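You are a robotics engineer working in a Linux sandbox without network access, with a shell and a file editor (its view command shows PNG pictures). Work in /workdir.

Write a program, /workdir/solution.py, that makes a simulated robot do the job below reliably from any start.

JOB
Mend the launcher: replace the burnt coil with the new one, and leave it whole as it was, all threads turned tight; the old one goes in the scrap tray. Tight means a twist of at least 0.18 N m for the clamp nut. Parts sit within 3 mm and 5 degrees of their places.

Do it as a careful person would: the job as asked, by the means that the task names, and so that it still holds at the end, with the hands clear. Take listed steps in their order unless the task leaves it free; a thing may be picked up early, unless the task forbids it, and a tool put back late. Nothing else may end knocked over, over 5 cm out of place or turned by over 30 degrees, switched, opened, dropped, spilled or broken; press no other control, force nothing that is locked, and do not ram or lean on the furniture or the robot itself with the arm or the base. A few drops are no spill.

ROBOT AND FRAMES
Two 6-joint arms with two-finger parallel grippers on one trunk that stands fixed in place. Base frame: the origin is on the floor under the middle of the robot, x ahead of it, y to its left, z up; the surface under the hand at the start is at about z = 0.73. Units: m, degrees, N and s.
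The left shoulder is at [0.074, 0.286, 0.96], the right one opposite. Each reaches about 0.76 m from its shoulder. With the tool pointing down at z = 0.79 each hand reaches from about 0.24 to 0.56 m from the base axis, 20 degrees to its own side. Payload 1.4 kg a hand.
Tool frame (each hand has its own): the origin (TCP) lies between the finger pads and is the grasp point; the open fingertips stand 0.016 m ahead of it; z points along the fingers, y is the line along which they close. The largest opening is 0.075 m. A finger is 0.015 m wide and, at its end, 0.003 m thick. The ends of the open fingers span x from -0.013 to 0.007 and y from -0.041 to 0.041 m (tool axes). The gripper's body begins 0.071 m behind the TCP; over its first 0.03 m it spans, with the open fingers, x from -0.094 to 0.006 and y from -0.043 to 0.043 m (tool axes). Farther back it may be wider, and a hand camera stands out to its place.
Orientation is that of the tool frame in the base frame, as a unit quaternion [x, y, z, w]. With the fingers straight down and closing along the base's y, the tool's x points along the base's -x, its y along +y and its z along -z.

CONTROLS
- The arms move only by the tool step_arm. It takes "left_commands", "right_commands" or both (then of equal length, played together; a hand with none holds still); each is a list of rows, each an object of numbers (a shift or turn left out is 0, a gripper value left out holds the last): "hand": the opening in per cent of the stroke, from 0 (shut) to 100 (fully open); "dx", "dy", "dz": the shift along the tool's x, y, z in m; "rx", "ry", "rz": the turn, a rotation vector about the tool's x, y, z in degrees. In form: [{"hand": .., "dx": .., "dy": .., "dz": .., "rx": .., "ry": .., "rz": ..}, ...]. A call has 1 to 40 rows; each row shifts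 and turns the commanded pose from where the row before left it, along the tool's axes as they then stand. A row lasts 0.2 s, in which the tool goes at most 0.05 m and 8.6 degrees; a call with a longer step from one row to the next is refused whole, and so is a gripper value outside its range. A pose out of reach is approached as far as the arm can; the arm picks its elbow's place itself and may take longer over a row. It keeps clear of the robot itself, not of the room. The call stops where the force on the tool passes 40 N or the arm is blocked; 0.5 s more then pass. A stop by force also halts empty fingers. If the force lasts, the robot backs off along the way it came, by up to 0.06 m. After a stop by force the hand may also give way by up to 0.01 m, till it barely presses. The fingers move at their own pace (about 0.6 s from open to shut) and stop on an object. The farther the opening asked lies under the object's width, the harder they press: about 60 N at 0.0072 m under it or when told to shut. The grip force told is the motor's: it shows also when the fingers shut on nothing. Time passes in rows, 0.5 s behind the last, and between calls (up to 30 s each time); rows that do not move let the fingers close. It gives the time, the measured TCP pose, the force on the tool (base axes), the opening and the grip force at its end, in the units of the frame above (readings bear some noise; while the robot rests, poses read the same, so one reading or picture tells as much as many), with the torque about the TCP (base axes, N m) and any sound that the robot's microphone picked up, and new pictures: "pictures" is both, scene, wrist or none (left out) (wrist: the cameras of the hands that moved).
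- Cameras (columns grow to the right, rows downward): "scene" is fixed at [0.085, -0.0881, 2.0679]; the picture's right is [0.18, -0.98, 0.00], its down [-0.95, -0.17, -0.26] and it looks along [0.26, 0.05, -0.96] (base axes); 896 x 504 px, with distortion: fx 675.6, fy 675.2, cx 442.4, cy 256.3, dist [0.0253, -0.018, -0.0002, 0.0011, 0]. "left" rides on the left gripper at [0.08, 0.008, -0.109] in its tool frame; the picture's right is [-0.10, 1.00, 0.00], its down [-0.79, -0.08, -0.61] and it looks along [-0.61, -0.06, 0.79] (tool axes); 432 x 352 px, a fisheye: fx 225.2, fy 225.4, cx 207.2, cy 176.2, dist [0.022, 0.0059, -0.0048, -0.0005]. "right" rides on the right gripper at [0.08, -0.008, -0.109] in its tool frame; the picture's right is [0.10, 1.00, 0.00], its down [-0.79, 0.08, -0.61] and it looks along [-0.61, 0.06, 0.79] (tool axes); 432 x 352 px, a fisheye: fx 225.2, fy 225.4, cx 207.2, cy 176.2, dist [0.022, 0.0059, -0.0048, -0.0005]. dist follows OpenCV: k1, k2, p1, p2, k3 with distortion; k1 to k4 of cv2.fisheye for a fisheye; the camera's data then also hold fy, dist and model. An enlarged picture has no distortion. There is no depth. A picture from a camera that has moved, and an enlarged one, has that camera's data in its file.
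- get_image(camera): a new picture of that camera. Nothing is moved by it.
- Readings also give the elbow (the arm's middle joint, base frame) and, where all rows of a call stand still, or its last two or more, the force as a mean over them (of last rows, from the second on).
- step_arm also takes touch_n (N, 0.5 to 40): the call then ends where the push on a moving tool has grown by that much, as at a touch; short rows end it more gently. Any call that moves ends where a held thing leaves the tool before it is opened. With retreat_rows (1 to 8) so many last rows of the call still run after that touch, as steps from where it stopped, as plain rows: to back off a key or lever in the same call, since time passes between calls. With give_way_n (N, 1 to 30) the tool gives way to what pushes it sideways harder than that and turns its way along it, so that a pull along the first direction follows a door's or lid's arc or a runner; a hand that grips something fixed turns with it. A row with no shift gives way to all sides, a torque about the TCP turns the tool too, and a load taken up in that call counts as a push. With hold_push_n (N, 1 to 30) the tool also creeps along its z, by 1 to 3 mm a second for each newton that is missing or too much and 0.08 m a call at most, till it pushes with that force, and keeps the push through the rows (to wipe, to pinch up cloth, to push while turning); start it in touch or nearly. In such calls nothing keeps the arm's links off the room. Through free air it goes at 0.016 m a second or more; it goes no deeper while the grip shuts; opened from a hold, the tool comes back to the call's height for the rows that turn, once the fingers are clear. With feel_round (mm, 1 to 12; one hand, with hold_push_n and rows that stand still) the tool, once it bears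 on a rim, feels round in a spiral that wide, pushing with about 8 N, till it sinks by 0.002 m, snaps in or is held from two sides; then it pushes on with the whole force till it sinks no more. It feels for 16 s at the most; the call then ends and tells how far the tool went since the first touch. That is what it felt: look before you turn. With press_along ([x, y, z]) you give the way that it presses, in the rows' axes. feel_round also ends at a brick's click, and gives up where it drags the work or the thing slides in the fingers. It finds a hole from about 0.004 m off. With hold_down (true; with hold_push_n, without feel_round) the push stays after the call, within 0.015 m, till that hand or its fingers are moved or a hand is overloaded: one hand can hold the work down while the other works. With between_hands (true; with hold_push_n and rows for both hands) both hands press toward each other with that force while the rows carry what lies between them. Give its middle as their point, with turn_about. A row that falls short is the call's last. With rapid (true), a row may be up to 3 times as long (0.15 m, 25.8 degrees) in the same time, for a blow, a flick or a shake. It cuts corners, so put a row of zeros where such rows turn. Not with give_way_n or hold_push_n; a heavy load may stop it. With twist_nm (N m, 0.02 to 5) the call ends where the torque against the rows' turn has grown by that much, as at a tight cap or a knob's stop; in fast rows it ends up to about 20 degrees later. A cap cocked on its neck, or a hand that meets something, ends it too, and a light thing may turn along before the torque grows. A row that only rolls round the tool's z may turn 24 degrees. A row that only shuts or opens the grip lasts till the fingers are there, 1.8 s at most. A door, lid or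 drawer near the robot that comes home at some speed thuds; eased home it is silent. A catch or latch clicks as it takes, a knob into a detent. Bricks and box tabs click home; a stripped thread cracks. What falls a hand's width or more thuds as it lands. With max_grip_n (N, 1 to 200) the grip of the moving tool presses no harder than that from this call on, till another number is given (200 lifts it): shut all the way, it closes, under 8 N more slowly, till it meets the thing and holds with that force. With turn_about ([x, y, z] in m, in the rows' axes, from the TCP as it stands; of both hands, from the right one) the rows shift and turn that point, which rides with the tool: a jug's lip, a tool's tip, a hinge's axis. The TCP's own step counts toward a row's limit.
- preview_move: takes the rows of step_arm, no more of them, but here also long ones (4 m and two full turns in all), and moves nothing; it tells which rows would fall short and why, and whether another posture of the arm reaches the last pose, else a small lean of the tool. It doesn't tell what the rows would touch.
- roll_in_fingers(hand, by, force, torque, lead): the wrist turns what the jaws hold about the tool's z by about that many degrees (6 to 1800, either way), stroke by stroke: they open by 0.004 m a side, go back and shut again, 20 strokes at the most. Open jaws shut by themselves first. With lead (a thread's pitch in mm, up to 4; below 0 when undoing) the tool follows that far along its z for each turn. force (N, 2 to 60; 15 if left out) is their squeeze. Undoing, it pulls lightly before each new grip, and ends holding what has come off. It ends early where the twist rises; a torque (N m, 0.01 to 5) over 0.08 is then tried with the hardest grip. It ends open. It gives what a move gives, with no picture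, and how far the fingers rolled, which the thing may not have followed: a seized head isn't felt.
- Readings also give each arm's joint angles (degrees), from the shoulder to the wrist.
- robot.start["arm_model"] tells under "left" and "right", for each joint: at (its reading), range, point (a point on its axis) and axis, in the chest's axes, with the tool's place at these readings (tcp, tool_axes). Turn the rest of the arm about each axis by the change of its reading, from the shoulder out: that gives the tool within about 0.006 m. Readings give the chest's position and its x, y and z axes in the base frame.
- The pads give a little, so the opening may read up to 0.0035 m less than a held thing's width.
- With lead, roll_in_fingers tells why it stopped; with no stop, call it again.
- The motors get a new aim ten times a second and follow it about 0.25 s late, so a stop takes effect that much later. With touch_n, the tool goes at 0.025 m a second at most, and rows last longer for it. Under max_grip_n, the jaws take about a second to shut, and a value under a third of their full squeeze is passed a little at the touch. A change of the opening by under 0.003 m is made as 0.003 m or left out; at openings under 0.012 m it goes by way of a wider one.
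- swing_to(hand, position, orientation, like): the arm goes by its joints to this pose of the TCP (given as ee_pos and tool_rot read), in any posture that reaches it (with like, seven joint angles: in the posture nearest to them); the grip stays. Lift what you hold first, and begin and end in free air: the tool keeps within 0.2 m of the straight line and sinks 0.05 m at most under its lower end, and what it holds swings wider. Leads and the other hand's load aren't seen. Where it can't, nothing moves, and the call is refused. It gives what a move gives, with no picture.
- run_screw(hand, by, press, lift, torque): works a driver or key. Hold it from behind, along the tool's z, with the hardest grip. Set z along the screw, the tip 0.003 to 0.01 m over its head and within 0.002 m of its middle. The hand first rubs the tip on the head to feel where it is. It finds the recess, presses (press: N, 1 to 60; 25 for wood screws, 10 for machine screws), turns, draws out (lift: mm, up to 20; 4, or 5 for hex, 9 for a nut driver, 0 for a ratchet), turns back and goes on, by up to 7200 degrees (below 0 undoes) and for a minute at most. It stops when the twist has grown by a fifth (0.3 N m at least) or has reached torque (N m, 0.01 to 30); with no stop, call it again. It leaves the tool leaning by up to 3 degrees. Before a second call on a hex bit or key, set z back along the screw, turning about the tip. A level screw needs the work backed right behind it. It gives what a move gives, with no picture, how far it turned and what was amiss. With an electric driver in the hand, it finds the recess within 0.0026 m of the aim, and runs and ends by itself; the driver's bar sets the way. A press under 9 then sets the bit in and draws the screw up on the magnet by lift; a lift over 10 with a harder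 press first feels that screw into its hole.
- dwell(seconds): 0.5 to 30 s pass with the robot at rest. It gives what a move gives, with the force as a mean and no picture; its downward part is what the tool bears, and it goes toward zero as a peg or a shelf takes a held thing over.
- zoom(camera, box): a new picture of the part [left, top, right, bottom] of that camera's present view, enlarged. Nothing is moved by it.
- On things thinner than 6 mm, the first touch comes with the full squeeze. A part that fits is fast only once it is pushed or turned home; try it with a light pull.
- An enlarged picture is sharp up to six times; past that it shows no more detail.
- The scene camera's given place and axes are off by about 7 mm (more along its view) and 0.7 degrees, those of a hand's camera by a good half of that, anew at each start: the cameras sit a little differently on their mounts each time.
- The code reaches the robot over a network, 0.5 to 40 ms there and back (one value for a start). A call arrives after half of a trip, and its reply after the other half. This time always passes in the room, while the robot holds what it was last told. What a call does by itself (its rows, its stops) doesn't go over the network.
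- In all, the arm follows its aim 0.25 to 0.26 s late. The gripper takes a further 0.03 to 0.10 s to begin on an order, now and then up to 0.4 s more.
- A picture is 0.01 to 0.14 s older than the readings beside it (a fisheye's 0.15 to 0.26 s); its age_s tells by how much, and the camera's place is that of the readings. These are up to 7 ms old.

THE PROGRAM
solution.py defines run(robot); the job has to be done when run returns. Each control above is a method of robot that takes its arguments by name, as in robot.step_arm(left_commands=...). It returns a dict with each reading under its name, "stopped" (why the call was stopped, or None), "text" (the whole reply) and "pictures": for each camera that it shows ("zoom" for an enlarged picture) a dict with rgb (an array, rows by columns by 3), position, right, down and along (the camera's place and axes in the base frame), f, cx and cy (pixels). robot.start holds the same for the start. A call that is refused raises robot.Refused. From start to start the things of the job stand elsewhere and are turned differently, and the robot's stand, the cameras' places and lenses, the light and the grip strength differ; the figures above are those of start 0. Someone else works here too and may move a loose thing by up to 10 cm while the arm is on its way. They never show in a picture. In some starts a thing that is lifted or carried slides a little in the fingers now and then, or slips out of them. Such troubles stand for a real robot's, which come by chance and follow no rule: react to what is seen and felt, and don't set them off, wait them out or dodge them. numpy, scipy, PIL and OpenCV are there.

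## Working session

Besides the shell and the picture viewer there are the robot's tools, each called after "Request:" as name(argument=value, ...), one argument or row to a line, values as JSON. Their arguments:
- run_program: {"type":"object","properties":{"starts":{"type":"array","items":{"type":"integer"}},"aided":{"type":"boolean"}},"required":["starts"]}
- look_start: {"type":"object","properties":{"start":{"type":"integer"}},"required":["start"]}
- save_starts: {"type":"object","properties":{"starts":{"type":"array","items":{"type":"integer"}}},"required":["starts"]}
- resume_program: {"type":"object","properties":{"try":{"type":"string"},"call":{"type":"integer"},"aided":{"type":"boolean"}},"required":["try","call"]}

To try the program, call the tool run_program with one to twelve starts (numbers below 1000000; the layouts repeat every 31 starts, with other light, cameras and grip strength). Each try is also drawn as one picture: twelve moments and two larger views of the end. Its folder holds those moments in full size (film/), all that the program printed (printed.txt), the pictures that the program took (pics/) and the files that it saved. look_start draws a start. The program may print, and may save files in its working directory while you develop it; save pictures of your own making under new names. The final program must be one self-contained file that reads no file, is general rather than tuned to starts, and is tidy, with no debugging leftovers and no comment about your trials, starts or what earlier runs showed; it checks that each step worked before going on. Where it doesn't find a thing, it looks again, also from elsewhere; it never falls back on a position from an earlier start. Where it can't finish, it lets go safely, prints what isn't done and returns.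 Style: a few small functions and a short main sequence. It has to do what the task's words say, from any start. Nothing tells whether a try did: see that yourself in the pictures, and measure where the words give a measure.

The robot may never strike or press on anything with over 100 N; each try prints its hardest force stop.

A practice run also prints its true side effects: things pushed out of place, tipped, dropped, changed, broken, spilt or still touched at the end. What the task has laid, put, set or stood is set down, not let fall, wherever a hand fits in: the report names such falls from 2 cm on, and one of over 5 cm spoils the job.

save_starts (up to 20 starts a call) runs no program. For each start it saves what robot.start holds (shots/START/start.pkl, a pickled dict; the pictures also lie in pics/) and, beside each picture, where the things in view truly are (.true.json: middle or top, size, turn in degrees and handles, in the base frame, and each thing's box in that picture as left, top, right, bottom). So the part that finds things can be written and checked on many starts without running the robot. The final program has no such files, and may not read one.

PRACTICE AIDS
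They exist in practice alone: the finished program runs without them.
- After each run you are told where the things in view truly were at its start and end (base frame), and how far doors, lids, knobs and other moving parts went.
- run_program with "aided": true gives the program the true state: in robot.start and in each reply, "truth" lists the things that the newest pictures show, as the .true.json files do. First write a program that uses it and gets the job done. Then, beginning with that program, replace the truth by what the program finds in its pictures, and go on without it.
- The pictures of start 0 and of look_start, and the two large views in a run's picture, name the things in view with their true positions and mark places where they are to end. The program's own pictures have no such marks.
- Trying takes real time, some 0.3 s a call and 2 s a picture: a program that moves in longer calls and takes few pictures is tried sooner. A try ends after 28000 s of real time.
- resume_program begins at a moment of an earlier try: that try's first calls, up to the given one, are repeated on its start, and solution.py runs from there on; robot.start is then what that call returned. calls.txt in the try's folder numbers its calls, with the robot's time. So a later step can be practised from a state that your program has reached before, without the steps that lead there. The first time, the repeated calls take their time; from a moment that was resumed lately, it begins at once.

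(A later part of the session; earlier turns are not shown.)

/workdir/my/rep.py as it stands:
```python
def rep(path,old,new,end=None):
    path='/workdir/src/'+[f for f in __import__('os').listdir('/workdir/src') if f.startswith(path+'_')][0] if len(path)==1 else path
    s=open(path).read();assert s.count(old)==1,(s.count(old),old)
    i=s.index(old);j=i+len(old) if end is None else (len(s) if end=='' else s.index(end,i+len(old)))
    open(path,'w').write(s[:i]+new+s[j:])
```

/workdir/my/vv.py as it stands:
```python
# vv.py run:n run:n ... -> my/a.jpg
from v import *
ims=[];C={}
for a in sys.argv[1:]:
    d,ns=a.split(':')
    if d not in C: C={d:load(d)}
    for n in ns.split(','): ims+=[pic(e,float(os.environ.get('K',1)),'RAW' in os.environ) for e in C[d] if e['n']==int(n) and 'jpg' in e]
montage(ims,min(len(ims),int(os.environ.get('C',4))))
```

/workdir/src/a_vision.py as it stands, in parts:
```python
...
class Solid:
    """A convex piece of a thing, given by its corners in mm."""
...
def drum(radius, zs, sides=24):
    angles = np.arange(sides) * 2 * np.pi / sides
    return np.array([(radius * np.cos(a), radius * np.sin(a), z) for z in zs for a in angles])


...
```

```bash
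cd /workdir; cat src/e_handling.py src/f_job.py
```

```text
# ---------------------------------------------------------------- picking and placing

GAP = 13 * MM  # how much wider than a part the fingers open
GRIP = 40      # N


def tools_for(part, where, hold):
    """The tool poses, pointing more or less down, that hold the part like that when it is there."""
    return [tool for tool in (where @ like @ hold.tool for like in part.likes) if tool[2, 2] < -0.55]


def stance(bench, arm, part, where, hold, margin):
    """One of those that the arm reaches, clear of everything; or None."""
    natural = arm.bearing(where[:3, 3]) / 2
    tools = sorted(tools_for(part, where, hold), key=lambda t: abs(wrap(heading(t) - natural)) + 900 * abs(t[2, 1]))
    fingers = np.vstack([arm.hand(hold.width + extra).points for extra in (0, GAP)])
    table = min(TABLE, apply(where, part.points)[:, 2].min()) - (5 * MM if part.is_on(arm) else 0)
    for tool in tools[:13]:
        clear = all(bench.clearance(apply(above(tool, height * MM), fingers), part, table=table)
                    > min(2.5 * margin - 1, 1.5) * MM for height in (0, 15, 35, 60))
        if clear and arm.reaches(tool, margin) and arm.reaches(above(tool, 50 * MM), margin / 2):
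            return tool
    return None


def choice_of_holds(part):
    """The good holds, then those makeshift ones that leave the fingers room on the part, the most upright first."""
    def slant(hold):
        return min(((tool @ turn("y", 20))[2, 2] for tool in tools_for(part, part.pose, hold)), default=0)

    makeshift = [hold for hold in part.holds if not hold.fine
                 and part.gap(apply(part.pose @ hold.tool, make_hand(round(hold.width / MM) + 6).points)) > 1.5 * MM]
    return [hold for hold in part.holds if hold.fine] + sorted(makeshift, key=lambda h: slant(h) + 0.1 * DICE.random())


def stops(bench, part, rests):
    """Places on the bare mat where the part can wait: by the launcher, and between the two arms."""
    near = bench.launcher.centre + ((-0.12, -0.03, 0) if part.radius < 25 * MM else (-0.07, -0.18, 0))
    between = np.mean([arm.pivots[0] for arm in bench.arms.values()], axis=0) + (0.28, 0, 0)
    lies = [turn("z", degrees) @ rest for rest in rests for degrees in (0, 40, -40, 90, -90)]
    return [Place(None, on_table(bench.free_spot(part, lie, wish)) @ lie) for lie in lies for wish in (near, between)]


def plan(bench, part, goals):
    """Arm, hold and place for the first leg of the shortest way to a goal, by way of the mat if need be."""
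    ways = sorted(itertools.product(bench.arms.values(), choice_of_holds(part)), key=lambda way: not way[1].fine)
    places = [part.place] + goals + stops(bench, part, part.rests)

    @functools.lru_cache(maxsize=None)
    def suits(way, place, margin):
        (arm, hold), place = ways[way], places[place]
        return (hold.fine or not place.support) and stance(bench, arm, part, place.pose, hold, margin) is not None

    def leg(start, ends, margin):
        return next(((*ways[w], places[end]) for w in range(len(ways)) if suits(w, start, margin)
                     for end in ends if suits(w, end, margin)), None)

    for margin, detours in [(AMPLE, 0), *itertools.product((1.0, 0.3), range(4))]:
        ends = range(1, len(goals) + 1)
        for _ in range(detours):
            ends = [stop for stop in range(len(goals) + 1, len(places)) if leg(stop, ends, margin)]
        if leg(0, ends, margin):
            return leg(0, ends, margin)
    raise Setback(f"there is no way to take the {part.name} where it belongs")


def approach(bench, part, hold):
    """Bring the open fingers round a part, looking again at each stage in case it has moved."""
    arm = bench.arm

    def tool(height):
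        found = stance(bench, arm, part, part.pose, hold, margin=0)
        if found is None:
            raise Setback(f"the {part.name} can no longer be gripped as planned")
        return above(found, height)

    def look():
        if bench.launcher.gap(apply(part.pose, part.points)) < 15 * MM:
            bench.confirm(bench.launcher)
        if part.is_on(bench.launcher):
            bench.notice(part)
        else:
            bench.confirm(part)

    bench.travel(tool(45 * MM))
    arm.play([], opening=hold.width + GAP)
    look()
    arm.move(tool(20 * MM))
    look()
    if arm.descend(tool(0), 4 * MM):
        raise Setback(f"the fingers met something on their way to the {part.name}")


def grasp(bench, part, hold):
    """Close the fingers on a part and lift it a little, with no more pull than its weight takes."""
    arm = bench.arm
    part.place = Place(None, part.pose)
    arm.grip(GRIP)
    if abs(arm.opening - hold.width + MM) > 3.5 * MM:
        raise Setback(f"the fingers did not close on the {part.name} as they should")
    if not pull_off(bench, part, 7):
        raise Setback(f"the {part.name} does not come up")


def pull_off(bench, part, newtons):
    """Tells whether the gripped part has come up under that pull; it is then held."""
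    arm, place = bench.arm, part.place
    part.place = Place(arm, inv(arm.pose) @ part.pose)
    if arm.tug(newtons):
        arm.grip(GRIP)
    else:
        part.place = place
    return part.is_on(arm)


def check_load(bench):
    """See how the part lies in the fingers now, as it may have slid or swung. Tells whether it was seen."""
    arm, part = bench.arm, bench.load
    pads = arm.pose @ rise(9 * MM)
    seen = bench.measure(part, [pads @ turn("y", a) @ inv(pads) @ part.pose for a in (0, -12, 12, -25, 25)], 12 * MM)
    if seen is not None:
        part.place = Place(arm, inv(arm.pose) @ seen)
    return seen is not None


def check_place(bench, place):
    """Look at the place again: its support may have been moved, or something put on it."""
    if place.support:
        return bench.confirm(place.support)
    bench.survey()
    if bench.room(bench.load, place.pose).ravel()[np.linalg.norm(GRID - place.pose[:2, 3], axis=-1).argmin()] < 10 * MM:
        raise Setback(f"the place for the {bench.load.name} is no longer free")


def put_stance(bench, place, margin):
    """The tool pose that sets the held part on a place, or None."""
    hold = Hold(inv(bench.load.place.offset), bench.arm.opening)
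    return stance(bench, bench.arm, bench.load, place.pose, hold, margin)


def bring(bench, place):
    """Lower the held part onto a place till it bears there, steering by the camera where it is a close fit."""
    arm, part = bench.arm, bench.load

    def tool(height):
        found = put_stance(bench, place, 0)
        if found is None:
            raise Setback(f"the {part.name} cannot be put down as it lies in the fingers")
        return rise(place.depth + height) @ found

    def look():
        if not check_load(bench):
            raise Setback(f"the {part.name} is not seen in the fingers")
        check_place(bench, place)

    bench.travel(tool(30 * MM))
    look()
    arm.move(tool(26 * MM), pace=8 * MM)
    if place.depth:
        arm.descend(tool(9 * MM), 2.5 * MM)
        look()
        borne = arm.descend(tool(-MM), 1.5 * MM) or arm.descend(tool(-place.depth - 5 * MM), 1.5 * MM, steer=False)
        look()
    else:
        borne = arm.descend(tool(-20 * MM), 2 * MM)
    if not (borne and part.fits(part.pose, place.pose, *((2.6 * MM, 4) if place.depth else (15 * MM, 10)))):
        raise Setback(f"the {part.name} did not go down into its place")


def release(bench, place):
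    """Let go of the part, which now rests on the place, and lift the fingers clear of it."""
    arm = bench.arm
    arm.ease()
    bench.load.place = place
    arm.play([], opening=arm.opening + GAP)
    arm.lift(25 * MM)


def let_go(bench):
    """Set what is held down on the bare mat, however it lies in the fingers."""
    part = bench.load
    floor = grip_at(on_table(stops(bench, part, part.rests[:1])[0].pose[:3, 3]), 15)
    bench.travel(rise(0.08) @ floor)
    bench.arm.descend(floor, 2 * MM)
    release(bench, Place(None, part.pose))


def pick_up(bench, part, goals):
    """Find a part and lift it. Gives the place to take it to first."""
    bench.find(bench.launcher if part.is_on(bench.launcher) else part)
    arm, hold, place = plan(bench, part, goals)
    bench.engage(arm)
    approach(bench, part, hold)
    grasp(bench, part, hold)
    return place


def carry(bench, part, goals):
    """Take a part to one of the goals, changing grip or hands on the mat if need be. Ends still holding it."""
    if bench.load and goals[0].support:
        bench.find(goals[0].support)
    for _ in range(7):
        places = goals + stops(bench, part, part.rests) if bench.load and check_load(bench) else []
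        place = next((p for p in places if put_stance(bench, p, 0.3) is not None), None)
        if bench.load and not place:
            let_go(bench)
        place = place or pick_up(bench, part, goals)
        bring(bench, place)
        if any(place is goal for goal in goals):
            return place
        release(bench, place)
    raise Setback(f"the {part.name} has not got to its place")


# ---------------------------------------------------------------- turning the nuts

def on_stud(nut, stud):
    """Whether the nut, as last seen, is on this stud; if so, it is noted there."""
    x, y, z = apply(inv(stud.pose), nut.centre)
    if np.hypot(x, y) < 4 * MM and abs(z + THREAD / 2) < 8 * MM:
        nut.place = Place(stud.support, rise(z) @ stud.offset)
    return nut.is_on(stud.support)


def raised(bench, nut, stud):
    """Look how far the nut stands over its seat."""
    bench.confirm(bench.launcher)
    nut.place = Place(None, nut.pose)
    if not (bench.notice(nut, reach=10 * MM) and on_stud(nut, stud)):
        raise Setback("the clamp nut is not seen on its stud")
    return THREAD + (nut.pose - stud.pose)[2, 3]


class Spanner:
    """A hand around a nut on its stud; it swings about the stud as far as the arm goes."""

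    def __init__(self, bench, arm, nut, hold):
        self.bench, self.arm, self.nut, self.hold = bench, arm, nut, hold
        middle = arm.bearing(nut.centre)
        self.first, self.last = (middle + 5 * way * sum(1 for _ in itertools.takewhile(
            self.is_free, middle + way * np.arange(5, 101, 5))) for way in (-1, 1))

    @property
    def angle(self):
        return heading(self.arm.pose @ inv(self.hold.tool))

    def tool(self, angle, height=0.0):
        return pose(self.nut.centre + UP * height) @ turn("z", angle) @ self.hold.tool

    def is_free(self, angle):
        points = apply(self.tool(angle, 10 * MM), self.arm.hand(self.hold.width + GAP).points)
        return (abs(angle) < 105 and self.arm.reaches(self.tool(angle), AMPLE)
                and self.bench.clearance(points, self.nut) > 5 * MM)

    def swing(self, to, height=0.0, lead=0.0, **options):
        """Swing the hand to that angle, rising by `lead` for each degree."""
        start = self.angle
        angles = np.linspace(start, to, int(abs(to - start) / 23) + 2)[1:]
        self.arm.move(*(self.tool(a, height + lead * (a - start)) for a in angles), **options)

    def go_back(self, to):
        self.swing(to, opening=self.hold.width + GAP)
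        self.arm.restate()
        self.arm.settle(self.tool(to))

    def stroke(self, to, newtons, push=MM):
        """Grip the nut and turn it to that angle, following the thread with a slight push. Gives how far it rose."""
        start = self.angle
        self.swing(to, -push, PITCH / 360, opening=0, max_grip_n=newtons)
        if abs(self.arm.opening - self.hold.width) > 4 * MM:
            self.nut.place = Place(None, self.nut.pose)
            raise Setback("the fingers have lost the clamp nut")
        risen = (self.angle - start) * PITCH / 360
        self.nut.place = Place(self.bench.launcher, rise(risen) @ self.nut.place.offset)
        return risen


def reach_for_nut(bench, nut):
    """Bring the open fingers round a nut on its stud, having first learnt the arm's errors over the swing."""
    bench.find(bench.launcher)
    best = max((Spanner(bench, arm, nut, hold) for arm in bench.arms.values() for hold in nut.holds if hold.fine),
               key=lambda spanner: min(spanner.last - spanner.first, 120))
    if best.last - best.first < 40:
        raise Setback("no hand can turn the clamp nut where it is")
    bench.engage(best.arm)
    for angle in (best.first + 10, best.last - 10):
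        bench.travel(best.tool(angle, 25 * MM))
        bench.confirm(bench.launcher)
    approach(bench, nut, best.hold)
    return Spanner(bench, best.arm, nut, best.hold)


def unscrew(bench, nut, stud):
    """Turn a nut up its stud till a light pull lifts it off. Ends holding it."""
    spanner = reach_for_nut(bench, nut)
    for count in range(40):
        spanner.go_back(spanner.first)
        if count % 3 == 0:
            height = raised(bench, nut, stud)
        height += spanner.stroke(spanner.last, GRIP if height < MM else 25)
        if height > THREAD - 0.3 * MM and pull_off(bench, nut, 1 + TOUCH):
            return
    raise Setback("the clamp nut does not come off")


def start_thread(bench, nut, stud):
    """Set the nut on its stud and turn it into the thread under a light push."""
    carry(bench, nut, [stud])
    arm = bench.arm
    nut.place = Place(bench.launcher, pose(apply(inv(bench.launcher.pose), nut.centre)))
    hold = Hold(inv(pose(nut.centre) @ turn("z", heading(arm.pose))) @ arm.pose, arm.opening)
    spanner = Spanner(bench, arm, nut, hold)
    spanner.stroke(spanner.first, 25, push=3 * MM)
    arm.lift(25 * MM, opening=hold.width + GAP)


def run_down(bench, nut, stud):
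    """Screw a nut on till it bears on the bridge. The light grip would slip before anything is strained."""
    spanner = reach_for_nut(bench, nut)
    for count in range(40):
        stiff = count > 0 and bench.arm.moment[2] > 0.17
        spanner.go_back(spanner.last)
        if count % 3 == 0 or stiff:
            height = raised(bench, nut, stud)
        if stiff and height < 1 * MM:
            return bench.arm.lift(25 * MM)
        height += spanner.stroke(spanner.first, 25, push=2 * MM if height > THREAD - MM else MM)
    raise Setback("the clamp nut does not run down its thread")


def tighten(bench, nut, stud):
    """Turn a seated nut on in small steps till it is well past the twist that counts as tight."""
    spanner = reach_for_nut(bench, nut)
    arm = bench.arm
    for _ in range(3):
        start = min(spanner.last, spanner.first + 130)
        spanner.go_back(start)
        raised(bench, nut, stud)
        arm.move(spanner.tool(start - 5))
        friction = arm.moment[2]
        arm.settle(spanner.tool(start - 5))
        arm.grip(50)
        for angle in np.arange(start - 8, spanner.first, -3):
            arm.move(spanner.tool(angle))
            if arm.moment[2] - friction > TIGHT:
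                arm.play([], opening=spanner.hold.width + GAP)
                if raised(bench, nut, stud) < 1 * MM:
                    return arm.lift(25 * MM)
                break
    raise Setback("the clamp nut does not get tight")


# ---------------------------------------------------------------- the job

def look_round(bench):
    bench.find(bench.launcher)
    bench.burnt.place, bench.bridge.place = bench.coil_seat, bench.bridge_seat
    for nut, stud in zip(bench.nuts, bench.studs):
        nut.place = Place(bench.launcher, rise(-THREAD) @ stud.offset)
    bench.find(bench.tray)
    bench.find(bench.new)


def set_aside(bench, part):
    release(bench, carry(bench, part, stops(bench, part, part.rests[:1])))


def is_threaded(bench, nut, stud):
    if not nut.place.support:
        bench.find(nut)
    return not bench.load and on_stud(nut, stud)


def take_off(bench, nut, stud):
    if is_threaded(bench, nut, stud):
        unscrew(bench, nut, stud)
    set_aside(bench, nut)


def screw_on(bench, nut, stud):
    if not is_threaded(bench, nut, stud):
        start_thread(bench, nut, stud)
    run_down(bench, nut, stud)


def scrap(bench, part):
    tray = bench.tray

    def is_in_tray():
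        return not bench.load and all(np.abs(apply(inv(tray.pose), part.centre)) < np.multiply((45, 35, 42), MM))

    if not is_in_tray():
        floor = [inv(tray.pose) @ pose(tray.pose[:3, 3]) @ turn("z", degrees) @ pose((x, 0, 4 * MM))
                 for x in (0, -10 * MM) for degrees in (20, 45, -10, -45, 80)]
        release(bench, carry(bench, part, [Place(tray, spot @ part.rests[0]) for spot in floor]))
    bench.find(part)
    if not is_in_tray():
        raise Setback(f"the {part.name} does not lie in the scrap tray")


def install(bench, part, seat):
    release(bench, carry(bench, part, [seat]))
    if not (bench.notice(part) and part.is_on(bench.launcher)):
        raise Setback(f"the {part.name} does not sit in its place")


def back_off(bench):
    """After a setback: note a part that has left the fingers, open empty fingers, and rise clear."""
    arm, load = bench.arm, bench.load
    arm.play([arm.aim] * 3)
    if load and arm.opening < 10 * MM:
        load.place = Place(None, on_table(load.centre, heading(load.pose)) @ load.rests[0])
    arm.lift(25 * MM, opening=None if bench.load else min(arm.opening + GAP, STROKE))


def persist(bench, step, *things):
    """Do a step, taking it up again from where things stand after each setback, every other time with a new grip."""
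    for attempt in range(8):
        try:
            return step(bench, *things)
        except Setback as setback:
            print(f"Trying again: {setback}.")
            with contextlib.suppress(Setback):
                back_off(bench)
                if bench.load and attempt % 2:
                    let_go(bench)
    raise Stuck("it failed eight times")


def leave(bench):
    """Set down whatever is still held, and take the hand clear."""
    if bench.load:
        let_go(bench)
    bench.park()


def run(robot):
    bench = Bench(robot)
    near, far = zip(bench.nuts, bench.studs)
    steps = [("find the launcher, the tray and the new coil", look_round),
             ("take off the near clamp nut", take_off, *near),
             ("take off the far clamp nut", take_off, *far),
             ("take off the clamp bridge", set_aside, bench.bridge),
             ("put the burnt coil in the scrap tray", scrap, bench.burnt),
             ("seat the new coil", install, bench.new, bench.coil_seat),
             ("put the clamp bridge back", install, bench.bridge, bench.bridge_seat),
             ("screw on the far clamp nut", screw_on, *far),
             ("screw on the near clamp nut", screw_on, *near),
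             ("tighten the near clamp nut", tighten, *near),
             ("tighten the far clamp nut", tighten, *far)]
    try:
        while steps:
            persist(bench, *steps[0][1:])
            del steps[0]
        print("The launcher is mended.")
    except (Stuck, robot.Refused) as reason:
        print(f"Stopped: {reason}. Not done: {'; '.join(step[0] for step in steps)}.")
    with contextlib.suppress(Stuck, robot.Refused):
        persist(bench, leave)
```

```bash
cd /workdir; cat my/rep.py my/build.sh my/none.py my/drop.py; ls my; cat my/dbg.py 2>/dev/null | head -80
```

```text
def rep(path,old,new,end=None):
    path='/workdir/src/'+[f for f in __import__('os').listdir('/workdir/src') if f.startswith(path+'_')][0] if len(path)==1 else path
    s=open(path).read();assert s.count(old)==1,(s.count(old),old)
    i=s.index(old);j=i+len(old) if end is None else (len(s) if end=='' else s.index(end,i+len(old)))
    open(path,'w').write(s[:i]+new+s[j:])
#!/bin/bash
cd /workdir
if [ -z "$1" ]; then cat src/[a-z]_*.py > solution.py; else cat src/[a-z]_*.py my/dbg.py "$@" > solution.py; fi
python3 -m py_compile solution.py; rm -rf __pycache__


# ---- practice: open the fingers on the way, to exercise the recovery
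_ga=Spy.__getattr__
def _getattr(s,k):
    call=_ga(s,k)
    if k!='step_arm': return call
    def step(**a):
        b=ST.get('b');rows=a.get('right_commands') or a.get('left_commands')
        if 'rng' not in ST: ST['rng']=np.random.default_rng(int(s.start['pictures']['right']['rgb'].sum()));ST['done']=set()
        key=(ST.get('step'),)
        if b and b.load and len(rows)>=7 and key not in ST['done']:
            ST['done'].add(key)
            if ST['rng'].random()<.5:
                i=int(ST['rng'].integers(1,min(len(rows)-3,12)));rows[i]['hand']=min(100.,float(b.arm.opening+.014)/.00075);rows+=[{},{}];rows[min(i+4,len(rows)-1)]['hand']=0;del rows[40:]
                print('DROP',b.load.name,i,len(rows))
        return call(**a)
    return step
Spy.__getattr__=_getattr
_persist=persist
def persist(bench,step,*t):
    ST['step']=ST.get('step',0)+1;return _persist(bench,step,*t)
_head.py
a.jpg
a.png
b.jpg
ba.py
ba1.pkl
ba2.py
ba_b.py
ba_c.py
ba_coil.py
ba_fing.py
ba_l.py
ba_n2.py
ba_nut.py
build.sh
cr.py
dbg.py
dev.py
drop.py
exp1.py
exp10.py
exp11.py
exp2.py
exp3.py
exp4.py
exp5.py
exp6.py
exp7.py
exp8.py
exp9.py
fing.py
fitx.py
head.py
head1.py
kin.py
l.sh
lay.py
ld.py
lib0.py
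lift.py
m.py
mat.py
model0.py
none.py
pairs.py
pl.py
pl2.py
reg.py
rep.py
s.sh
sc0.jpg
sc12.jpg
sc24.jpg
sp.py
spots.py
t.sh
tug.py
v.py
vv.py
w.py


# ---- development logging
import pickle, time, traceback, builtins
np.set_printoptions(precision=2,suppress=True,linewidth=220)
LOG=[];ST={}
_f=open('log.txt','w')
def say(*a):
    builtins.print(*a,file=_f);_f.flush()
def print(*a):
    builtins.print(*a);say('PRINT',f"[{ST['r'].n}]",*a)
def mmdeg(v): return np.round(v/np.repeat([MM,DEG],3),1)
def ps(P): return f"{np.round((P[:3,3]-[0,0,TABLE])*1e3,1)} h={heading(P):.0f} tilt={np.degrees(np.arccos(np.clip(P[2,2],-1,1))):.1f}"
class Spy:
    def __init__(s,r): s.r=r;s.n=0;s.start=r.start;s.Refused=r.Refused;s.truth=r.start.get('truth')
    def __getattr__(s,k):
        def call(**a):
            o=getattr(s.r,k)(**a);s.n+=1
            if k=='step_arm': s.reply=o
            if o.get('truth'): s.truth=o['truth']
            if k!='step_arm' and 'sound' in o.get('text','').lower(): say('SOUND',o['text'][-300:])
            return o
        return call
_play=Arm.play
def play(self,aims,opening=None,**o):
    want=aims[-1] if aims else self.aim
    try: return _play(self,aims,opening,**o)
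    finally:
        r=self.robot.reply
        say(f"   [{self.robot.n}] {self.side[0]} t={r['t']:.0f} n={len(aims)} p={np.round((self.pose[:3,3]-[0,0,TABLE])*1e3,1)} h={heading(self.pose):.0f} lag={mmdeg(difference(self.read,want))} f={self.force} m={self.moment} w={self.opening*1e3:.1f} g={r[self.side+'_grasp_force']} {r['stopped'] or ''}",*[l for l in r['text'].split('\n') if not l.startswith(('t:','left_','right_','chest','stopped')) and 'joints allow' not in l])
Arm.play=play
_rs=Arm.restate
def restate(self):
    p=self.read;n=self.robot.n;_rs(self);say(f"   [{self.robot.n}] sync moved={mmdeg(difference(self.read,p))[:3]} lag={mmdeg(difference(self.read,self.aim))[:3]}"+(' SKIPPED' if n==self.robot.n else ''))
Arm.restate=restate
_rec=recognise
def recognise(view,thing,guesses,others,reach,carried=(),**k):
    t0=time.process_time();f=_rec(view,thing,guesses,others,reach,carried,**k);r=ST['r'];a=ST['b'].arm
    tr=[(t['centre'],t['yaw'],t['tilt']) for t in r.truth or [] if t['name'].startswith(thing.name) and 'centre' in t]
    say(f"  see[{r.n}] {thing.name} {f.share:.2f} g={len(guesses)} d={mmdeg(difference(f.pose,guesses[0]))} at {ps(f.pose)} f={view.f:.0f} {time.process_time()-t0:.1f}s",tr or '')
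    LOG.append(dict(kind='see',n=r.n,name=thing.name,jpg=cv2.imencode('.png',view.rgb.clip(0,255).astype(np.uint8))[1],f=view.f,c=view.centre,pose=view.pose,guesses=guesses,reach=reach,k=k,
        others=[(t.name,t.pose) for t in others],carried=[(t.name,t.place.offset) for t in carried],w=float(a.opening),found=tuple(f),read=a.read,q=a.joints,travel=a.travel,side=a.side,mount=a.mount,truth=tr,held=thing.is_on(a)))
    return f
_ov=Arm.overview
def overview(self):
    v=_ov(self);LOG.append(dict(kind='wide',n=self.robot.n,name='wide',jpg=cv2.imencode('.png',v.rgb.clip(0,255).astype(np.uint8))[1],f=v.f,c=v.centre,pose=v.pose,others=[(t.name,t.pose) for t in ST['b'].known()+[self.hand()]],carried=[],w=float(self.opening),bare=np.packbits(ST['b'].bare_mat)));say(f'  wide[{self.robot.n}] f={v.f:.0f}');return v
Arm.overview=overview
def _trace(name):
    fn=globals()[name]
    def w(*a,**k):
        say(f"{name}[{ST['r'].n}]",*[x.name if isinstance(x,Thing) else ps(x.pose) if isinstance(x,Place) else x.__name__ if callable(x) else '' for x in a[1:]]);t0=time.process_time()
        o=fn(*a,**k)
        if name=='plan': say(' ->',o[0].side,'hold',[h is o[1] for h in a[1].holds].index(True),ps(o[2].pose),f'{time.process_time()-t0:.1f}s')
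        if name=='reach_for_nut': say(' -> spanner',o.arm.side,'hold',[h is o.hold for h in o.nut.holds].index(True),f'{o.first:.0f} {o.last:.0f}')
        if name=='raised': say(f' -> raised {o*1e3:.2f}')
        return o
    w.__name__=name;globals()[name]=w
for _n in 'persist plan approach grasp bring release raised unscrew start_thread back_off let_go reach_for_nut'.split(): _trace(_n)
_binit=Bench.__init__
def binit(self,robot): _binit(self,robot);ST['b']=self
Bench.__init__=binit
_run=run
def run(robot):
    ST['r']=Spy(robot);LOG.append(dict(kind='start',n=0,name='start',start=robot.start))
    try: _run(ST['r'])
    except BaseException: say(traceback.format_exc());raise
    finally: say('END cpu',time.process_time());pickle.dump(LOG,open('log.pkl','wb'))
```

```bash
cd /workdir; cat my/reg.py my/v.py my/l.sh my/s.sh my/t.sh; ls runs | tail -20; df -h . | tail -1
```

```text
# replays all logged fits with the present sources; prints share stats and fits that changed
from v import *
from collections import defaultdict
from multiprocessing import Pool
def job(r):
    out=[]
    for e in load(r):
        if e['kind']!='see' or os.environ.get('ONLY',e['name'])!=e['name']: continue
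        if e['name']=='launcher' and e['n']%3 and e['found'][1]>.8: continue
        t,o,c=scene_of(e);f=recognise(view_of(e),t,e['guesses'],o,e['reach'],c,**e['k'])
        same=t.fits(f.pose,e['found'][0],1.5*MM,3) if t.likes else True
        out.append((r,e['n'],e['name'],e['held'],e['found'][1],f.share,same,mmdeg(difference(f.pose,e['found'][0])),mmdeg(difference(f.pose,e['guesses'][0]))))
    return out
S=defaultdict(list)
for out in Pool(2).map(job,[os.path.basename(d) for a in sys.argv[1:] for d in sorted(glob.glob('/workdir/runs/'+a))]):
    for r,n,name,held,a,b,same,d,g in out:
        S[name,held].append((a,b))
        if (not same and max(a,b)>.45 and name!='launcher') or .3<b<.62: print(r,n,name,'H'*held,f'{a:.2f}->{b:.2f}',d,'from guess',g)
for k,v in S.items():
    v=np.array(v);g=v[v[:,1]>.5];print(k,len(v),'old',np.percentile(g[:,0],[0,10,50]),'new',np.percentile(g[:,1],[0,10,50]),'failed max',v[v[:,1]<=.5,1].max(initial=0).round(2))
# usage: v.py rundir n1 n2 ... | a-b | bad   -> my/a.jpg ; env K scale, C cols
import sys;sys.path.insert(0,'/workdir/my')
from ld import *
def thing_of(name,w):
    if name=='hand': return make_hand(round(w/MM))
    return {'launcher':make_launcher,'clamp bridge':make_bridge,'clamp nut':make_nut,'scrap tray':make_tray,'platform':make_platform,
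     'burnt coil':lambda:make_coil("burnt coil","soot","char","dark"),'new coil':lambda:make_coil("new coil","white","copper","orange")}[name]()
def view_of(e): return View(cv2.imdecode(e['jpg'],1),e['f'],e['c'],e['pose'])
def scene_of(e):
    t=thing_of(e['name'],e['w']);o=[thing_of(n,e['w']).at(p) for n,p in e['others']];c=[]
    for n,p in e['carried']:
        x=thing_of(n,e['w']);x.place=Place(t,p);c.append(x)
    return t,o,c
def pic(e,k=1,raw=False):
    v=view_of(e)
    if e['kind']=='wide' or raw: return draw(v,[],[],k,f"{e['n']} {e['name']}")
    t,o,c=scene_of(e);P=e['found'][0];g=t.at(P)
    return draw(v,[g],[g]+o+[x.at(P@x.place.offset) for x in c],k,f"{e['n']} {e['name']} {e['found'][1]:.2f}")
def load(d): return pickle.load(open(glob.glob(f'/workdir/runs/{d}/log.pkl')[0],'rb'))
if __name__=='__main__':
    L=[e for e in load(sys.argv[1]) if 'jpg' in e];sel=[]
    for a in sys.argv[2:]:
        if a=='bad': sel+=[e for e in L if e['kind']=='see' and e['found'][1]<.6]
        elif '-' in a: x,y=map(int,a.split('-'));sel+=[e for e in L if x<=e['n']<=y]
        else: sel+=[e for e in L if e['n']==int(a)]
    sel=sel[:int(os.environ.get('N',12))]
    montage([pic(e,float(os.environ.get('K',1)),'RAW' in os.environ) for e in sel],min(len(sel),int(os.environ.get('C',4))));print(len(sel))
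#!/bin/bash
# l.sh run a b [filter]: log lines for calls a..b ; filter s = no moves
awk -v a=$2 -v b=$3 '{ if (match($0,/\[[0-9]+\]/)) n=substr($0,RSTART+1,RLENGTH-2)+0; if (n>=a && n<=b) print }' /workdir/runs/$1/log.txt | if [ "$4" = s ]; then grep -v '^   '; else cat; fi | sed 's/  */ /g; s/\[ /[/g; s/ \]/]/g' | cut -c1-${W:-200}
#!/bin/bash
# short log: s.sh run a b [s]
W=400 /workdir/my/l.sh "$@" | sed 's/ t=[0-9]*//; s/ g=[0-9.]* *$//; s/ m=\[[^]]*\]//; s/ f=[0-9]* [0-9.]*s//; s/ n=1 / /; s/\(lag=\[[^ ]* [^ ]* [^ ]*\)[^]]*\]/\1]/; /see.*launcher/s/ at .*//' | cut -c1-${W:-170}
#!/bin/bash
# terse log without moves: t.sh run a b
W=400 /workdir/my/l.sh $1 $2 $3 s | sed 's/ d=\[[^]]*\]//; s/ f=[0-9]* [0-9.]*s//; /see.*launcher/s/ at .*//; s/, (\[[^]]*0.804\], [^)]*)//; s/(\[[^]]*0.804\], [^)]*), //; s/clamp //; s/Trying again: //' | cut -c1-${W:-150}
020_start55
020_start57
020_start58
020_start59
021_start4
022_start4
023_start32
023_start36
023_start4
023_start41
024_start32
025_start32
026_start63
026_start64
026_start65
026_start66
026_start67
026_start68
026_start69
026_start71
/dev/vda        252G  5.4G   76G   7% /
```

```bash
cd /workdir/my; PYTHONPATH=. python3 - <<'E'
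from rep import rep
rep('b','''    knob = np.vstack([drum(13.6, [-3.6]), drum(14, (-2.3, 7.9)), drum(13.17, [9])])
    solids = [Solid(knob, "black"), Solid(drum(8.5, (-9, -3.6)), "brass"),
              Solid(drum(3.35, (-9.02, 9.02), sides=16), "hole")]''','''    knob = np.vstack([drum(13.6, [-3.75]), drum(14, (-2.8, 7.85)), drum(13.25, [9])])
    solids = [Solid(knob, "black"), Solid(drum(9, (-8.9, -3.75)), "brass"),
              Solid(drum(3.37, (-8.92, 9.02), sides=16), "hole")]''')
E
cd ..; my/t.sh 026_start63 860 882; echo; my/t.sh 026_start68 240 300 | head -70
```

```text
 see[860] launcher 0.84 g=1
reach_for_nut[862] nut
 see[864] launcher 0.85 g=1
 see[868] launcher 0.82 g=1
 see[872] launcher 0.79 g=1
approach[872] nut 
PRINT [875] the launcher is not where it was.
back_off[875]
reach_for_nut[877] nut
 see[881] launcher 0.96 g=1
 see[882] launcher 0.96 g=1

 see[255] nut 0.89 g=5 at [559. -156.8 95.9] h=3 tilt=1.0 [([0.383, -0.127, 0.741], 54.0, 0), ([0.557, -0.17, 0.828], 56.0, 1)]
bring[255] [381. -267. 9.] h=-0 tilt=0.0
PRINT [255] DROP nut 4 38
 see[259] nut 0.18 g=5 at [380.2 -269.7 47.1] h=-91 tilt=26.8 [([0.383, -0.127, 0.741], 54.0, 0), ([0.647, -0.282, 0.744], 172.0, 90)]
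PRINT [259] the nut is not seen in the fingers.
back_off[259]
 see[263] nut 0.00 g=1 at [380.3 -266.6 9.] h=-90 tilt=0.0 [([0.383, -0.127, 0.741], 54.0, 0), ([0.647, -0.282, 0.744], 172.0, 90)]
 see[267] launcher 0.90 g=1
 see[268] nut 0.01 g=1 at [393.7 -241.6 24.4] h=-90 tilt=0.1 [([0.383, -0.127, 0.741], 54.0, 0), ([0.647, -0.282, 0.744], 172.0, 90)]
 wide[269] f=169
 see[270] nut 0.42 g=26 at [282.7 -52.3 17.4] h=-166 tilt=93.1 [([0.383, -0.127, 0.741], 54.0, 0), ([0.647, -0.282, 0.744], 172.0, 90)]
 see[271] nut 0.20 g=26 at [506.4 -605.5 12.8] h=131 tilt=91.0 [([0.383, -0.127, 0.741], 54.0, 0), ([0.647, -0.282, 0.744], 172.0, 90)]
 see[272] nut 0.76 g=26 at [648.6 -265.5 17.4] h=-95 tilt=90.0 [([0.383, -0.127, 0.741], 54.0, 0), ([0.647, -0.282, 0.744], 172.0, 90)]
 see[273] nut 0.77 g=1 at [649.5 -265.4 16.6] h=85 tilt=90.0 [([0.383, -0.127, 0.741], 54.0, 0), ([0.647, -0.282, 0.744], 172.0, 90)]
plan[273] nut 
 -> right hold 65 [381. -264. 14.] h=-90 tilt=90.0 19.5s
approach[273] nut 
 see[278] nut 0.70 g=1 at [656.5 -264.3 11.7] h=85 tilt=90.1 [([0.383, -0.127, 0.741], 54.0, 0), ([0.647, -0.282, 0.744], 172.0, 90)]
 see[281] nut 0.68 g=1 at [656.2 -266. 12.] h=84 tilt=90.0 [([0.383, -0.127, 0.741], 54.0, 0), ([0.647, -0.282, 0.744], 172.0, 90)]
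PRINT [287] the fingers met something on their way to the nut.
back_off[287]
 see[291] nut 0.71 g=1 at [656.8 -266.1 12.8] h=85 tilt=90.1 [([0.383, -0.127, 0.741], 54.0, 0), ([0.647, -0.282, 0.744], 172.0, 90)]
 see[292] nut 0.67 g=1 at [656.8 -266.1 12.9] h=85 tilt=90.0 [([0.383, -0.127, 0.741], 54.0, 0), ([0.647, -0.282, 0.744], 172.0, 90)]
plan[292] nut 
 -> right hold 47 [381. -264. 14.] h=-90 tilt=90.0 37.0s
approach[292] nut 
 see[297] nut 0.73 g=1 at [656.7 -264.3 12.9] h=85 tilt=90.3 [([0.383, -0.127, 0.741], 54.0, 0), ([0.647, -0.282, 0.744], 172.0, 90)]
 see[300] nut 0.69 g=1 at [656.1 -263.9 11.7] h=85 tilt=90.1 [([0.383, -0.127, 0.741], 54.0, 0), ([0.647, -0.282, 0.744], 172.0, 90)]
```

```bash
cd /workdir; my/s.sh 026_start68 273 290; my/s.sh 026_start68 300 312;  my/s.sh 026_start63 868 880; cd my; PYTHONPATH=.:$PYTHONPATH RAW=1 python3 vv.py 026_start68:269,272,278,281 026_start63:864,868,872,881
```

```text
 see[273] clamp nut 0.77 g=1 d=[1. 0.1 -0.8 -0. 0. -0.] at [649.5 -265.4 16.6] h=85 tilt=90.0 [([0.383, -0.127, 0.741], 54.0, 0), ([0.647, -0.282, 0.744], 172.0, 90)]
plan[273] clamp nut 
 -> right hold 65 [381. -264. 14.] h=-90 tilt=90.0 19.5s
approach[273] clamp nut 
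 [274] r n=21 p=[634.4 -262. 68.4] h=-95 lag=[-1.6 -1.3 -0.1] f=[-6.1 -0.3 0.3] w=13.0
 [275] sync moved=[0.6 1.2 0.5] lag=[-1. -0.1 0.4]
 [276] r n=0 p=[636.6 -260.3 70.5] h=-95 lag=[0.6 0.3 2.] f=[-4.5 -0.8 0.5] w=40.0
 see[278] clamp nut 0.70 g=1 d=[6.9 1.1 -4.9 0.1 -0. -0.2] at [656.5 -264.3 11.7] h=85 tilt=90.1 [([0.383, -0.127, 0.741], 54.0, 0), ([0.647, -0.282, 0.744], 172.0, 90)]
 [279] r n=2 p=[650.4 -260.7 41.9] h=-95 lag=[1. -0.7 2.3] f=[-6.8 -0.1 0.9] w=40.0
 see[281] clamp nut 0.68 g=1 d=[-0.3 -1.7 0.3 -0.1 0. -0.2] at [656.2 -266. 12.] h=84 tilt=90.0 [([0.383, -0.127, 0.741], 54.0, 0), ([0.647, -0.282, 0.744], 172.0, 90)]
 [282] r p=[649.6 -261.7 37.9] h=-95 lag=[0.5 -0.7 2.5] f=[-2.9 -0.5 0.2] w=40.0
 [283] r p=[649.3 -262.1 35.] h=-95 lag=[-0.9 -0.8 3.4] f=[0.3 0.3 0.7] w=40.0
 [284] r p=[650. -261.5 29.1] h=-96 lag=[-1.7 -0. 1.2] f=[-5.9 -0.3 1.] w=40.0
 [285] r p=[653.8 -261.6 26.5] h=-96 lag=[0.1 0. 2.2] f=[-7.2 0.2 0.6] w=40.0
 [286] r p=[654. -262. 23.] h=-96 lag=[-0.2 -0. 2.7] f=[-5.1 -0.1 2.7] w=40.0
 [287] r p=[654. -262.1 22.4] h=-96 lag=[-0.7 0. 4.5] f=[-8.2 0.4 5.] w=40.0
PRINT [287] Trying again: the fingers met something on their way to the clamp nut.
back_off[287]
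 [288] r n=3 p=[654. -262.1 22.4] h=-96 lag=[-0.7 0. 4.5] f=[-6.7 -0.2 5.5] w=40.0
 [289] r n=4 p=[649.1 -262.4 44.7] h=-96 lag=[1.5 -1.1 -1.8] f=[7.2 0.9 -1.3] w=53.0
 see[300] clamp nut 0.69 g=1 d=[-0.6 0.3 -1.2 -0.2 0. -0.] at [656.1 -263.9 11.7] h=85 tilt=90.1 [([0.383, -0.127, 0.741], 54.0, 0), ([0.647, -0.282, 0.744], 172.0, 90)]
 [301] r p=[649. -259.5 38.8] h=-95 lag=[-0.9 1.2 2.] f=[-5.1 0. 1.4] w=40.0
 [302] r p=[650. -260. 35.1] h=-95 lag=[-1.1 1. 2.1] f=[-2.4 -0.7 0.8] w=40.0
 [303] r p=[650.4 -259.8 30.3] h=-95 lag=[-1.9 1.3 1.2] f=[-5.8 -0.2 1.1] w=40.0
 [304] r p=[653.9 -260. 27.3] h=-95 lag=[0.1 1.1 2.] f=[-6.6 -0.2 0.8] w=40.0
 [305] r p=[653.7 -260.5 23.2] h=-95 lag=[-0.3 0.7 1.8] f=[-7.9 -0.1 2.] w=40.0
 [306] r p=[653.9 -260.8 22.8] h=-95 lag=[-0.7 0.3 4.4] f=[-7.5 -0.3 4.5] w=40.0
 [307] r p=[653.9 -260.5 22.2] h=-95 lag=[-1.2 0.3 6.3] f=[-1.9 -0.9 5.9] w=40.0
PRINT [307] Trying again: the fingers met something on their way to the clamp nut.
back_off[307]
 [308] r n=3 p=[653.8 -260.5 22.1] h=-95 lag=[-1.3 0.3 6.2] f=[-1.1 0. 7.6] w=40.0
 [309] r n=4 p=[647.5 -261.2 43.7] h=-96 lag=[0.1 -1.3 -2.6] f=[7.7 0. -1.3] w=53.0
 see[311] clamp nut 0.71 g=1 d=[0.6 -0.5 0.9 0.2 -0. -0.] at [656.7 -264.5 12.6] h=85 tilt=90.3 [([0.383, -0.127, 0.741], 54.0, 0), ([0.647, -0.282, 0.744], 172.0, 90)]
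 see[312] clamp nut 0.69 g=1 d=[-0. 0.1 0.2 -0.1 0. -0.] at [656.6 -264.3 12.8] h=85 tilt=90.1 [([0.383, -0.127, 0.741], 54.0, 0), ([0.647, -0.282, 0.744], 172.0, 90)]
plan[312] clamp nut 
 -> right hold 74 [381. -264. 14.] h=-90 tilt=90.0 33.0s
approach[312] clamp nut 
 see[868] launcher 0.82 g=1 d=[-1.5 0.7 0.3 -0.1 0.2 -0.1]
 [869] r n=30 p=[560.5 -79.7 114.5] h=74 lag=[0.3 -0.5 0.1] f=[-3.3 -0.8 -0.5] w=38.9
 [870] sync moved=[0.1 0. 0.] lag=[0.4 -0.5 0.1]
 see[872] launcher 0.79 g=1 d=[0.3 -1.5 -0.3 -0.2 0. -0.2]
approach[872] clamp nut 
 [873] r n=19 p=[557.3 -75.1 134.5] h=18 lag=[1.1 0.4 0.2] f=[1.5 0.9 -0.1] w=38.9
 [874] sync moved=[-0.7 0.4 -0.2] lag=[0.4 0.8 -0.]
 [875] r n=0 p=[556.4 -74.7 134.2] h=18 lag=[0.3 0.8 -0.] f=[2.5 0.8 -1.1] w=38.9
PRINT [875] Trying again: the launcher is not where it was.
back_off[875]
 [876] r n=3 p=[556.4 -74.7 134.2] h=18 lag=[0.3 0.8 -0.] f=[1.3 0.7 0.2] w=38.9
 [877] r n=4 p=[556.5 -75.6 157.6] h=18 lag=[0. -0.8 -1.6] f=[-0.5 -1.6 -1.] w=52.1
reach_for_nut[877] clamp nut
 [878] r n=19 p=[368.5 -60.5 259.7] h=0 lag=[0. -0.5 0.8] f=[0.1 -0.1 0.5] w=52.1
 [879] sync moved=[0.1 -0.1 -0.5] lag=[0.1 -0.6 0.3]
```

View /workdir/my/a.jpg

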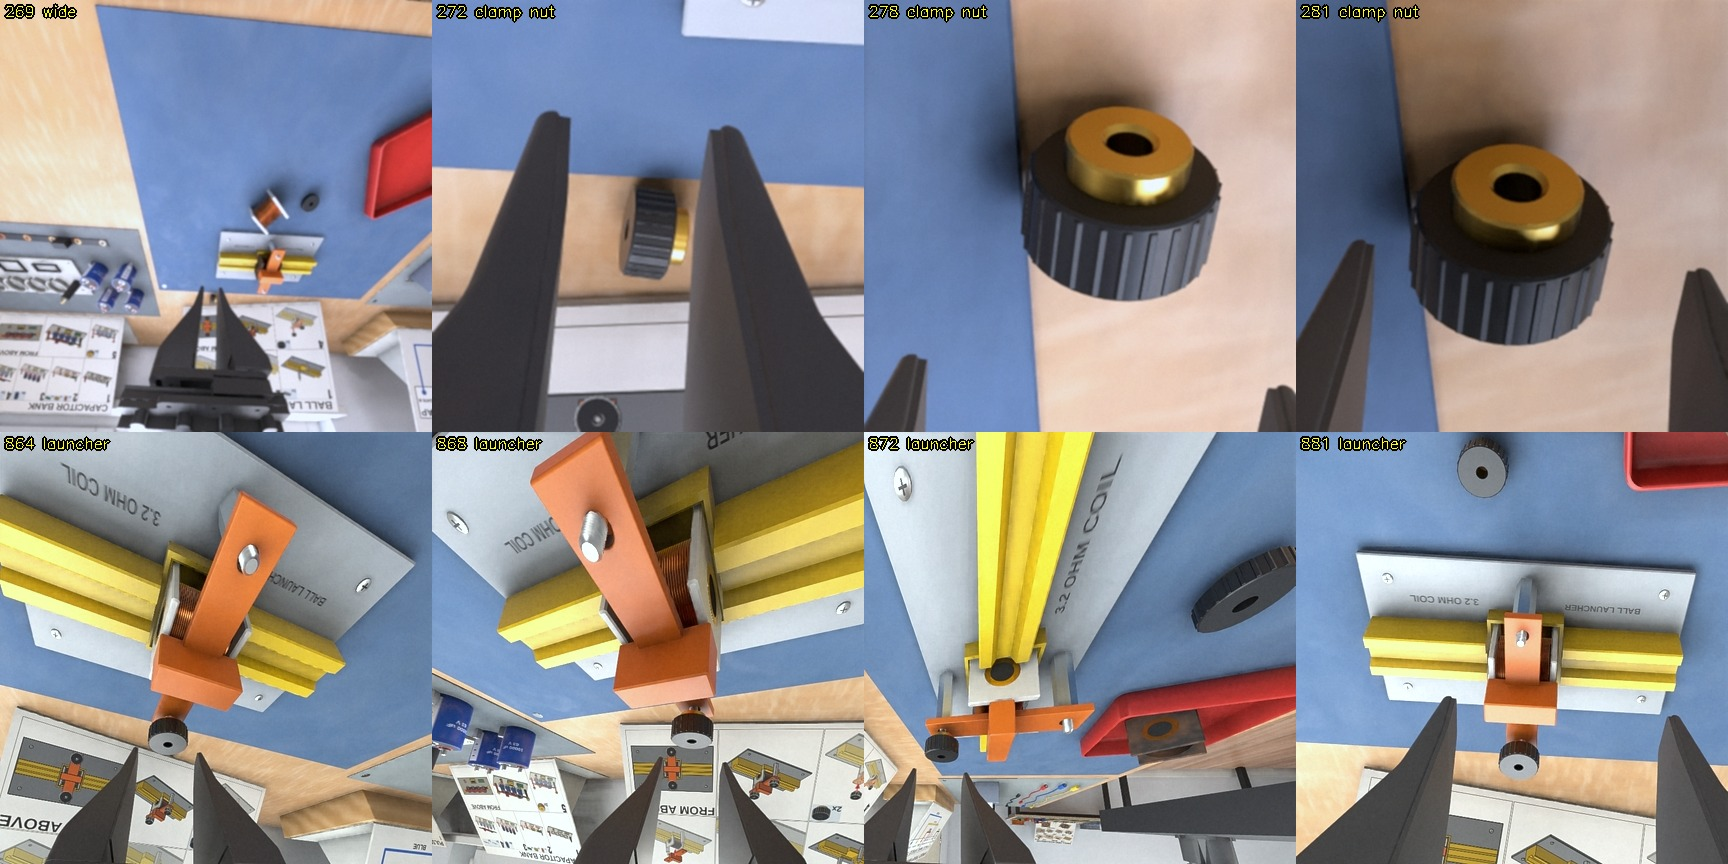

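```bash
cd /workdir; grep -n "PRINT" runs/026_start66/log.txt | cut -c1-130; grep -n "PRINT" runs/026_start65/log.txt | cut -c1-130
```

```text
138:PRINT [133] DROP clamp nut 10 22
142:PRINT [137] Trying again: the clamp nut is not seen in the fingers.
222:PRINT [214] Trying again: the clamp nut is not where it was.
291:PRINT [278] Trying again: the clamp nut can no longer be gripped as planned.
304:PRINT [288] Trying again: the clamp nut can no longer be gripped as planned.
485:PRINT [460] Trying again: the clamp nut is not where it was.
502:PRINT [475] Trying again: the clamp nut can no longer be gripped as planned.
515:PRINT [485] Trying again: the clamp nut can no longer be gripped as planned.
532:PRINT [500] Trying again: the clamp nut can no longer be gripped as planned.
536:PRINT [502] Stopped: it failed eight times. Not done: take off the near clamp nut; take off the far clamp nut; take off the cl
118:PRINT [114] DROP clamp nut 3 25
122:PRINT [118] Trying again: the clamp nut is not seen in the fingers.
172:PRINT [166] Trying again: the clamp nut is not seen in the fingers.
247:PRINT [238] Trying again: the clamp nut is not where it was.
264:PRINT [253] Trying again: the clamp nut is not where it was.
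277:PRINT [263] Trying again: the clamp nut is not where it was.
292:PRINT [276] Trying again: the clamp nut is not where it was.
311:PRINT [294] Trying again: the clamp nut is not where it was.
330:PRINT [312] Trying again: the clamp nut is not where it was.
334:PRINT [314] Stopped: it failed eight times. Not done: take off the near clamp nut; take off the far clamp nut; take off the cl
```

```bash
cd /workdir; my/t.sh 026_start66 137 290 | grep -v "launcher\|wide" | cut -c1-140 | head -70
```

```text
 see[137] nut 0.24 g=5 at [347.4 -53.2 43.5] h=-75 tilt=12.3 [([0.384, 0.023, 0.741], -53.0, 180)]
PRINT [137] the nut is not seen in the fingers.
back_off[137]
 see[141] nut 0.10 g=1 at [350.5 -65.9 24.6] h=-75 tilt=3.1 [([0.384, 0.023, 0.741], -53.0, 180)]
 see[146] nut 0.01 g=1 at [354.1 -43.2 22.6] h=-75 tilt=0.2 [([0.384, 0.023, 0.741], -53.0, 180)]
 see[148] nut 0.75 g=26 at [385.6 9.9 12.1] h=0 tilt=179.8 [([0.384, 0.023, 0.741], -53.0, 180)]
 see[149] nut 0.71 g=1 at [385.6 9.8 12.1] h=0 tilt=179.7 [([0.384, 0.023, 0.741], -53.0, 180)]
plan[149] nut 
 -> right hold 52 [336. 0. 9.] h=-0 tilt=180.0 37.6s
approach[149] nut 
 see[155] nut 0.63 g=1 at [385.9 11. 10.6] h=0 tilt=179.7 [([0.384, 0.023, 0.741], -53.0, 180)]
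 see[159] nut 0.61 g=1 at [385.2 11.4 11.1] h=0 tilt=179.6 [([0.384, 0.023, 0.741], -53.0, 180)]
grasp[165] nut 
bring[176] [336. 0. 9.] h=-0 tilt=180.0
 see[180] nut 0.60 g=5 at [336.3 -0.9 40.4] h=15 tilt=177.2 [([0.336, 0.011, 0.771], -39.0, 180)]
release[195] [336. 0. 9.] h=-0 tilt=180.0
 see[201] nut 0.76 g=1 at [336.3 -0.8 11.1] h=0 tilt=179.5 [([0.334, 0.011, 0.742], -38.0, 177)]
plan[201] nut 
 -> left hold 49 [336. 0. 14.] h=-90 tilt=90.0 35.8s
 see[208] hand 0.91 g=1 at [371.2 167.9 262.8] h=-0 tilt=169.4 
approach[209] nut 
 see[214] nut 0.54 g=1 at [342.4 0.3 8.7] h=-0 tilt=178.2 [([0.334, 0.011, 0.742], -38.0, 177)]
PRINT [214] the nut is not where it was.
back_off[214]
 see[218] nut 0.60 g=1 at [342.2 0.3 9.2] h=-0 tilt=178.4 [([0.334, 0.011, 0.742], -38.0, 177)]
 see[219] nut 0.59 g=1 at [342.2 0.2 9.3] h=-0 tilt=178.3 [([0.334, 0.011, 0.742], -38.0, 177)]
plan[219] nut 
 -> right hold 52 [336. 0. 9.] h=-0 tilt=180.0 38.5s
approach[221] nut 
 see[226] nut 0.69 g=1 at [335.3 -0.3 10.2] h=-0 tilt=179.8 [([0.334, 0.011, 0.742], -38.0, 177)]
 see[229] nut 0.76 g=1 at [334.4 -0.2 10.2] h=-0 tilt=179.5 [([0.334, 0.011, 0.742], -38.0, 177)]
grasp[235] nut 
bring[246] [336. 0. 9.] h=-0 tilt=180.0
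 see[250] nut 0.60 g=5 at [335.7 0.8 38.8] h=-0 tilt=177.3 [([0.334, 0.013, 0.768], -38.0, 180)]
release[265] [336. 0. 9.] h=-0 tilt=180.0
 see[271] nut 0.77 g=1 at [335.9 0. 11.3] h=0 tilt=179.4 [([0.335, 0.012, 0.742], -38.0, 177)]
plan[271] nut 
 -> left hold 67 [336. 0. 14.] h=-90 tilt=90.0 35.2s
approach[273] nut 
 see[278] nut 0.58 g=1 at [342.9 0.4 8.8] h=-0 tilt=178.3 [([0.335, 0.012, 0.742], -38.0, 177)]
PRINT [278] the nut can no longer be gripped as planned.
back_off[278]
 see[282] nut 0.66 g=1 at [342.5 0.8 9.2] h=-0 tilt=178.3 [([0.335, 0.012, 0.742], -38.0, 177)]
 see[283] nut 0.56 g=1 at [342.5 0.2 12.5] h=0 tilt=179.6 [([0.335, 0.012, 0.742], -38.0, 177)]
plan[283] nut 
 -> left hold 49 [336. 0. 14.] h=-90 tilt=90.0 36.1s
approach[283] nut 
 see[288] nut 0.61 g=1 at [343.6 1.5 8.9] h=-0 tilt=178.2 [([0.335, 0.012, 0.742], -38.0, 177)]
PRINT [288] the nut can no longer be gripped as planned.
back_off[288]
```

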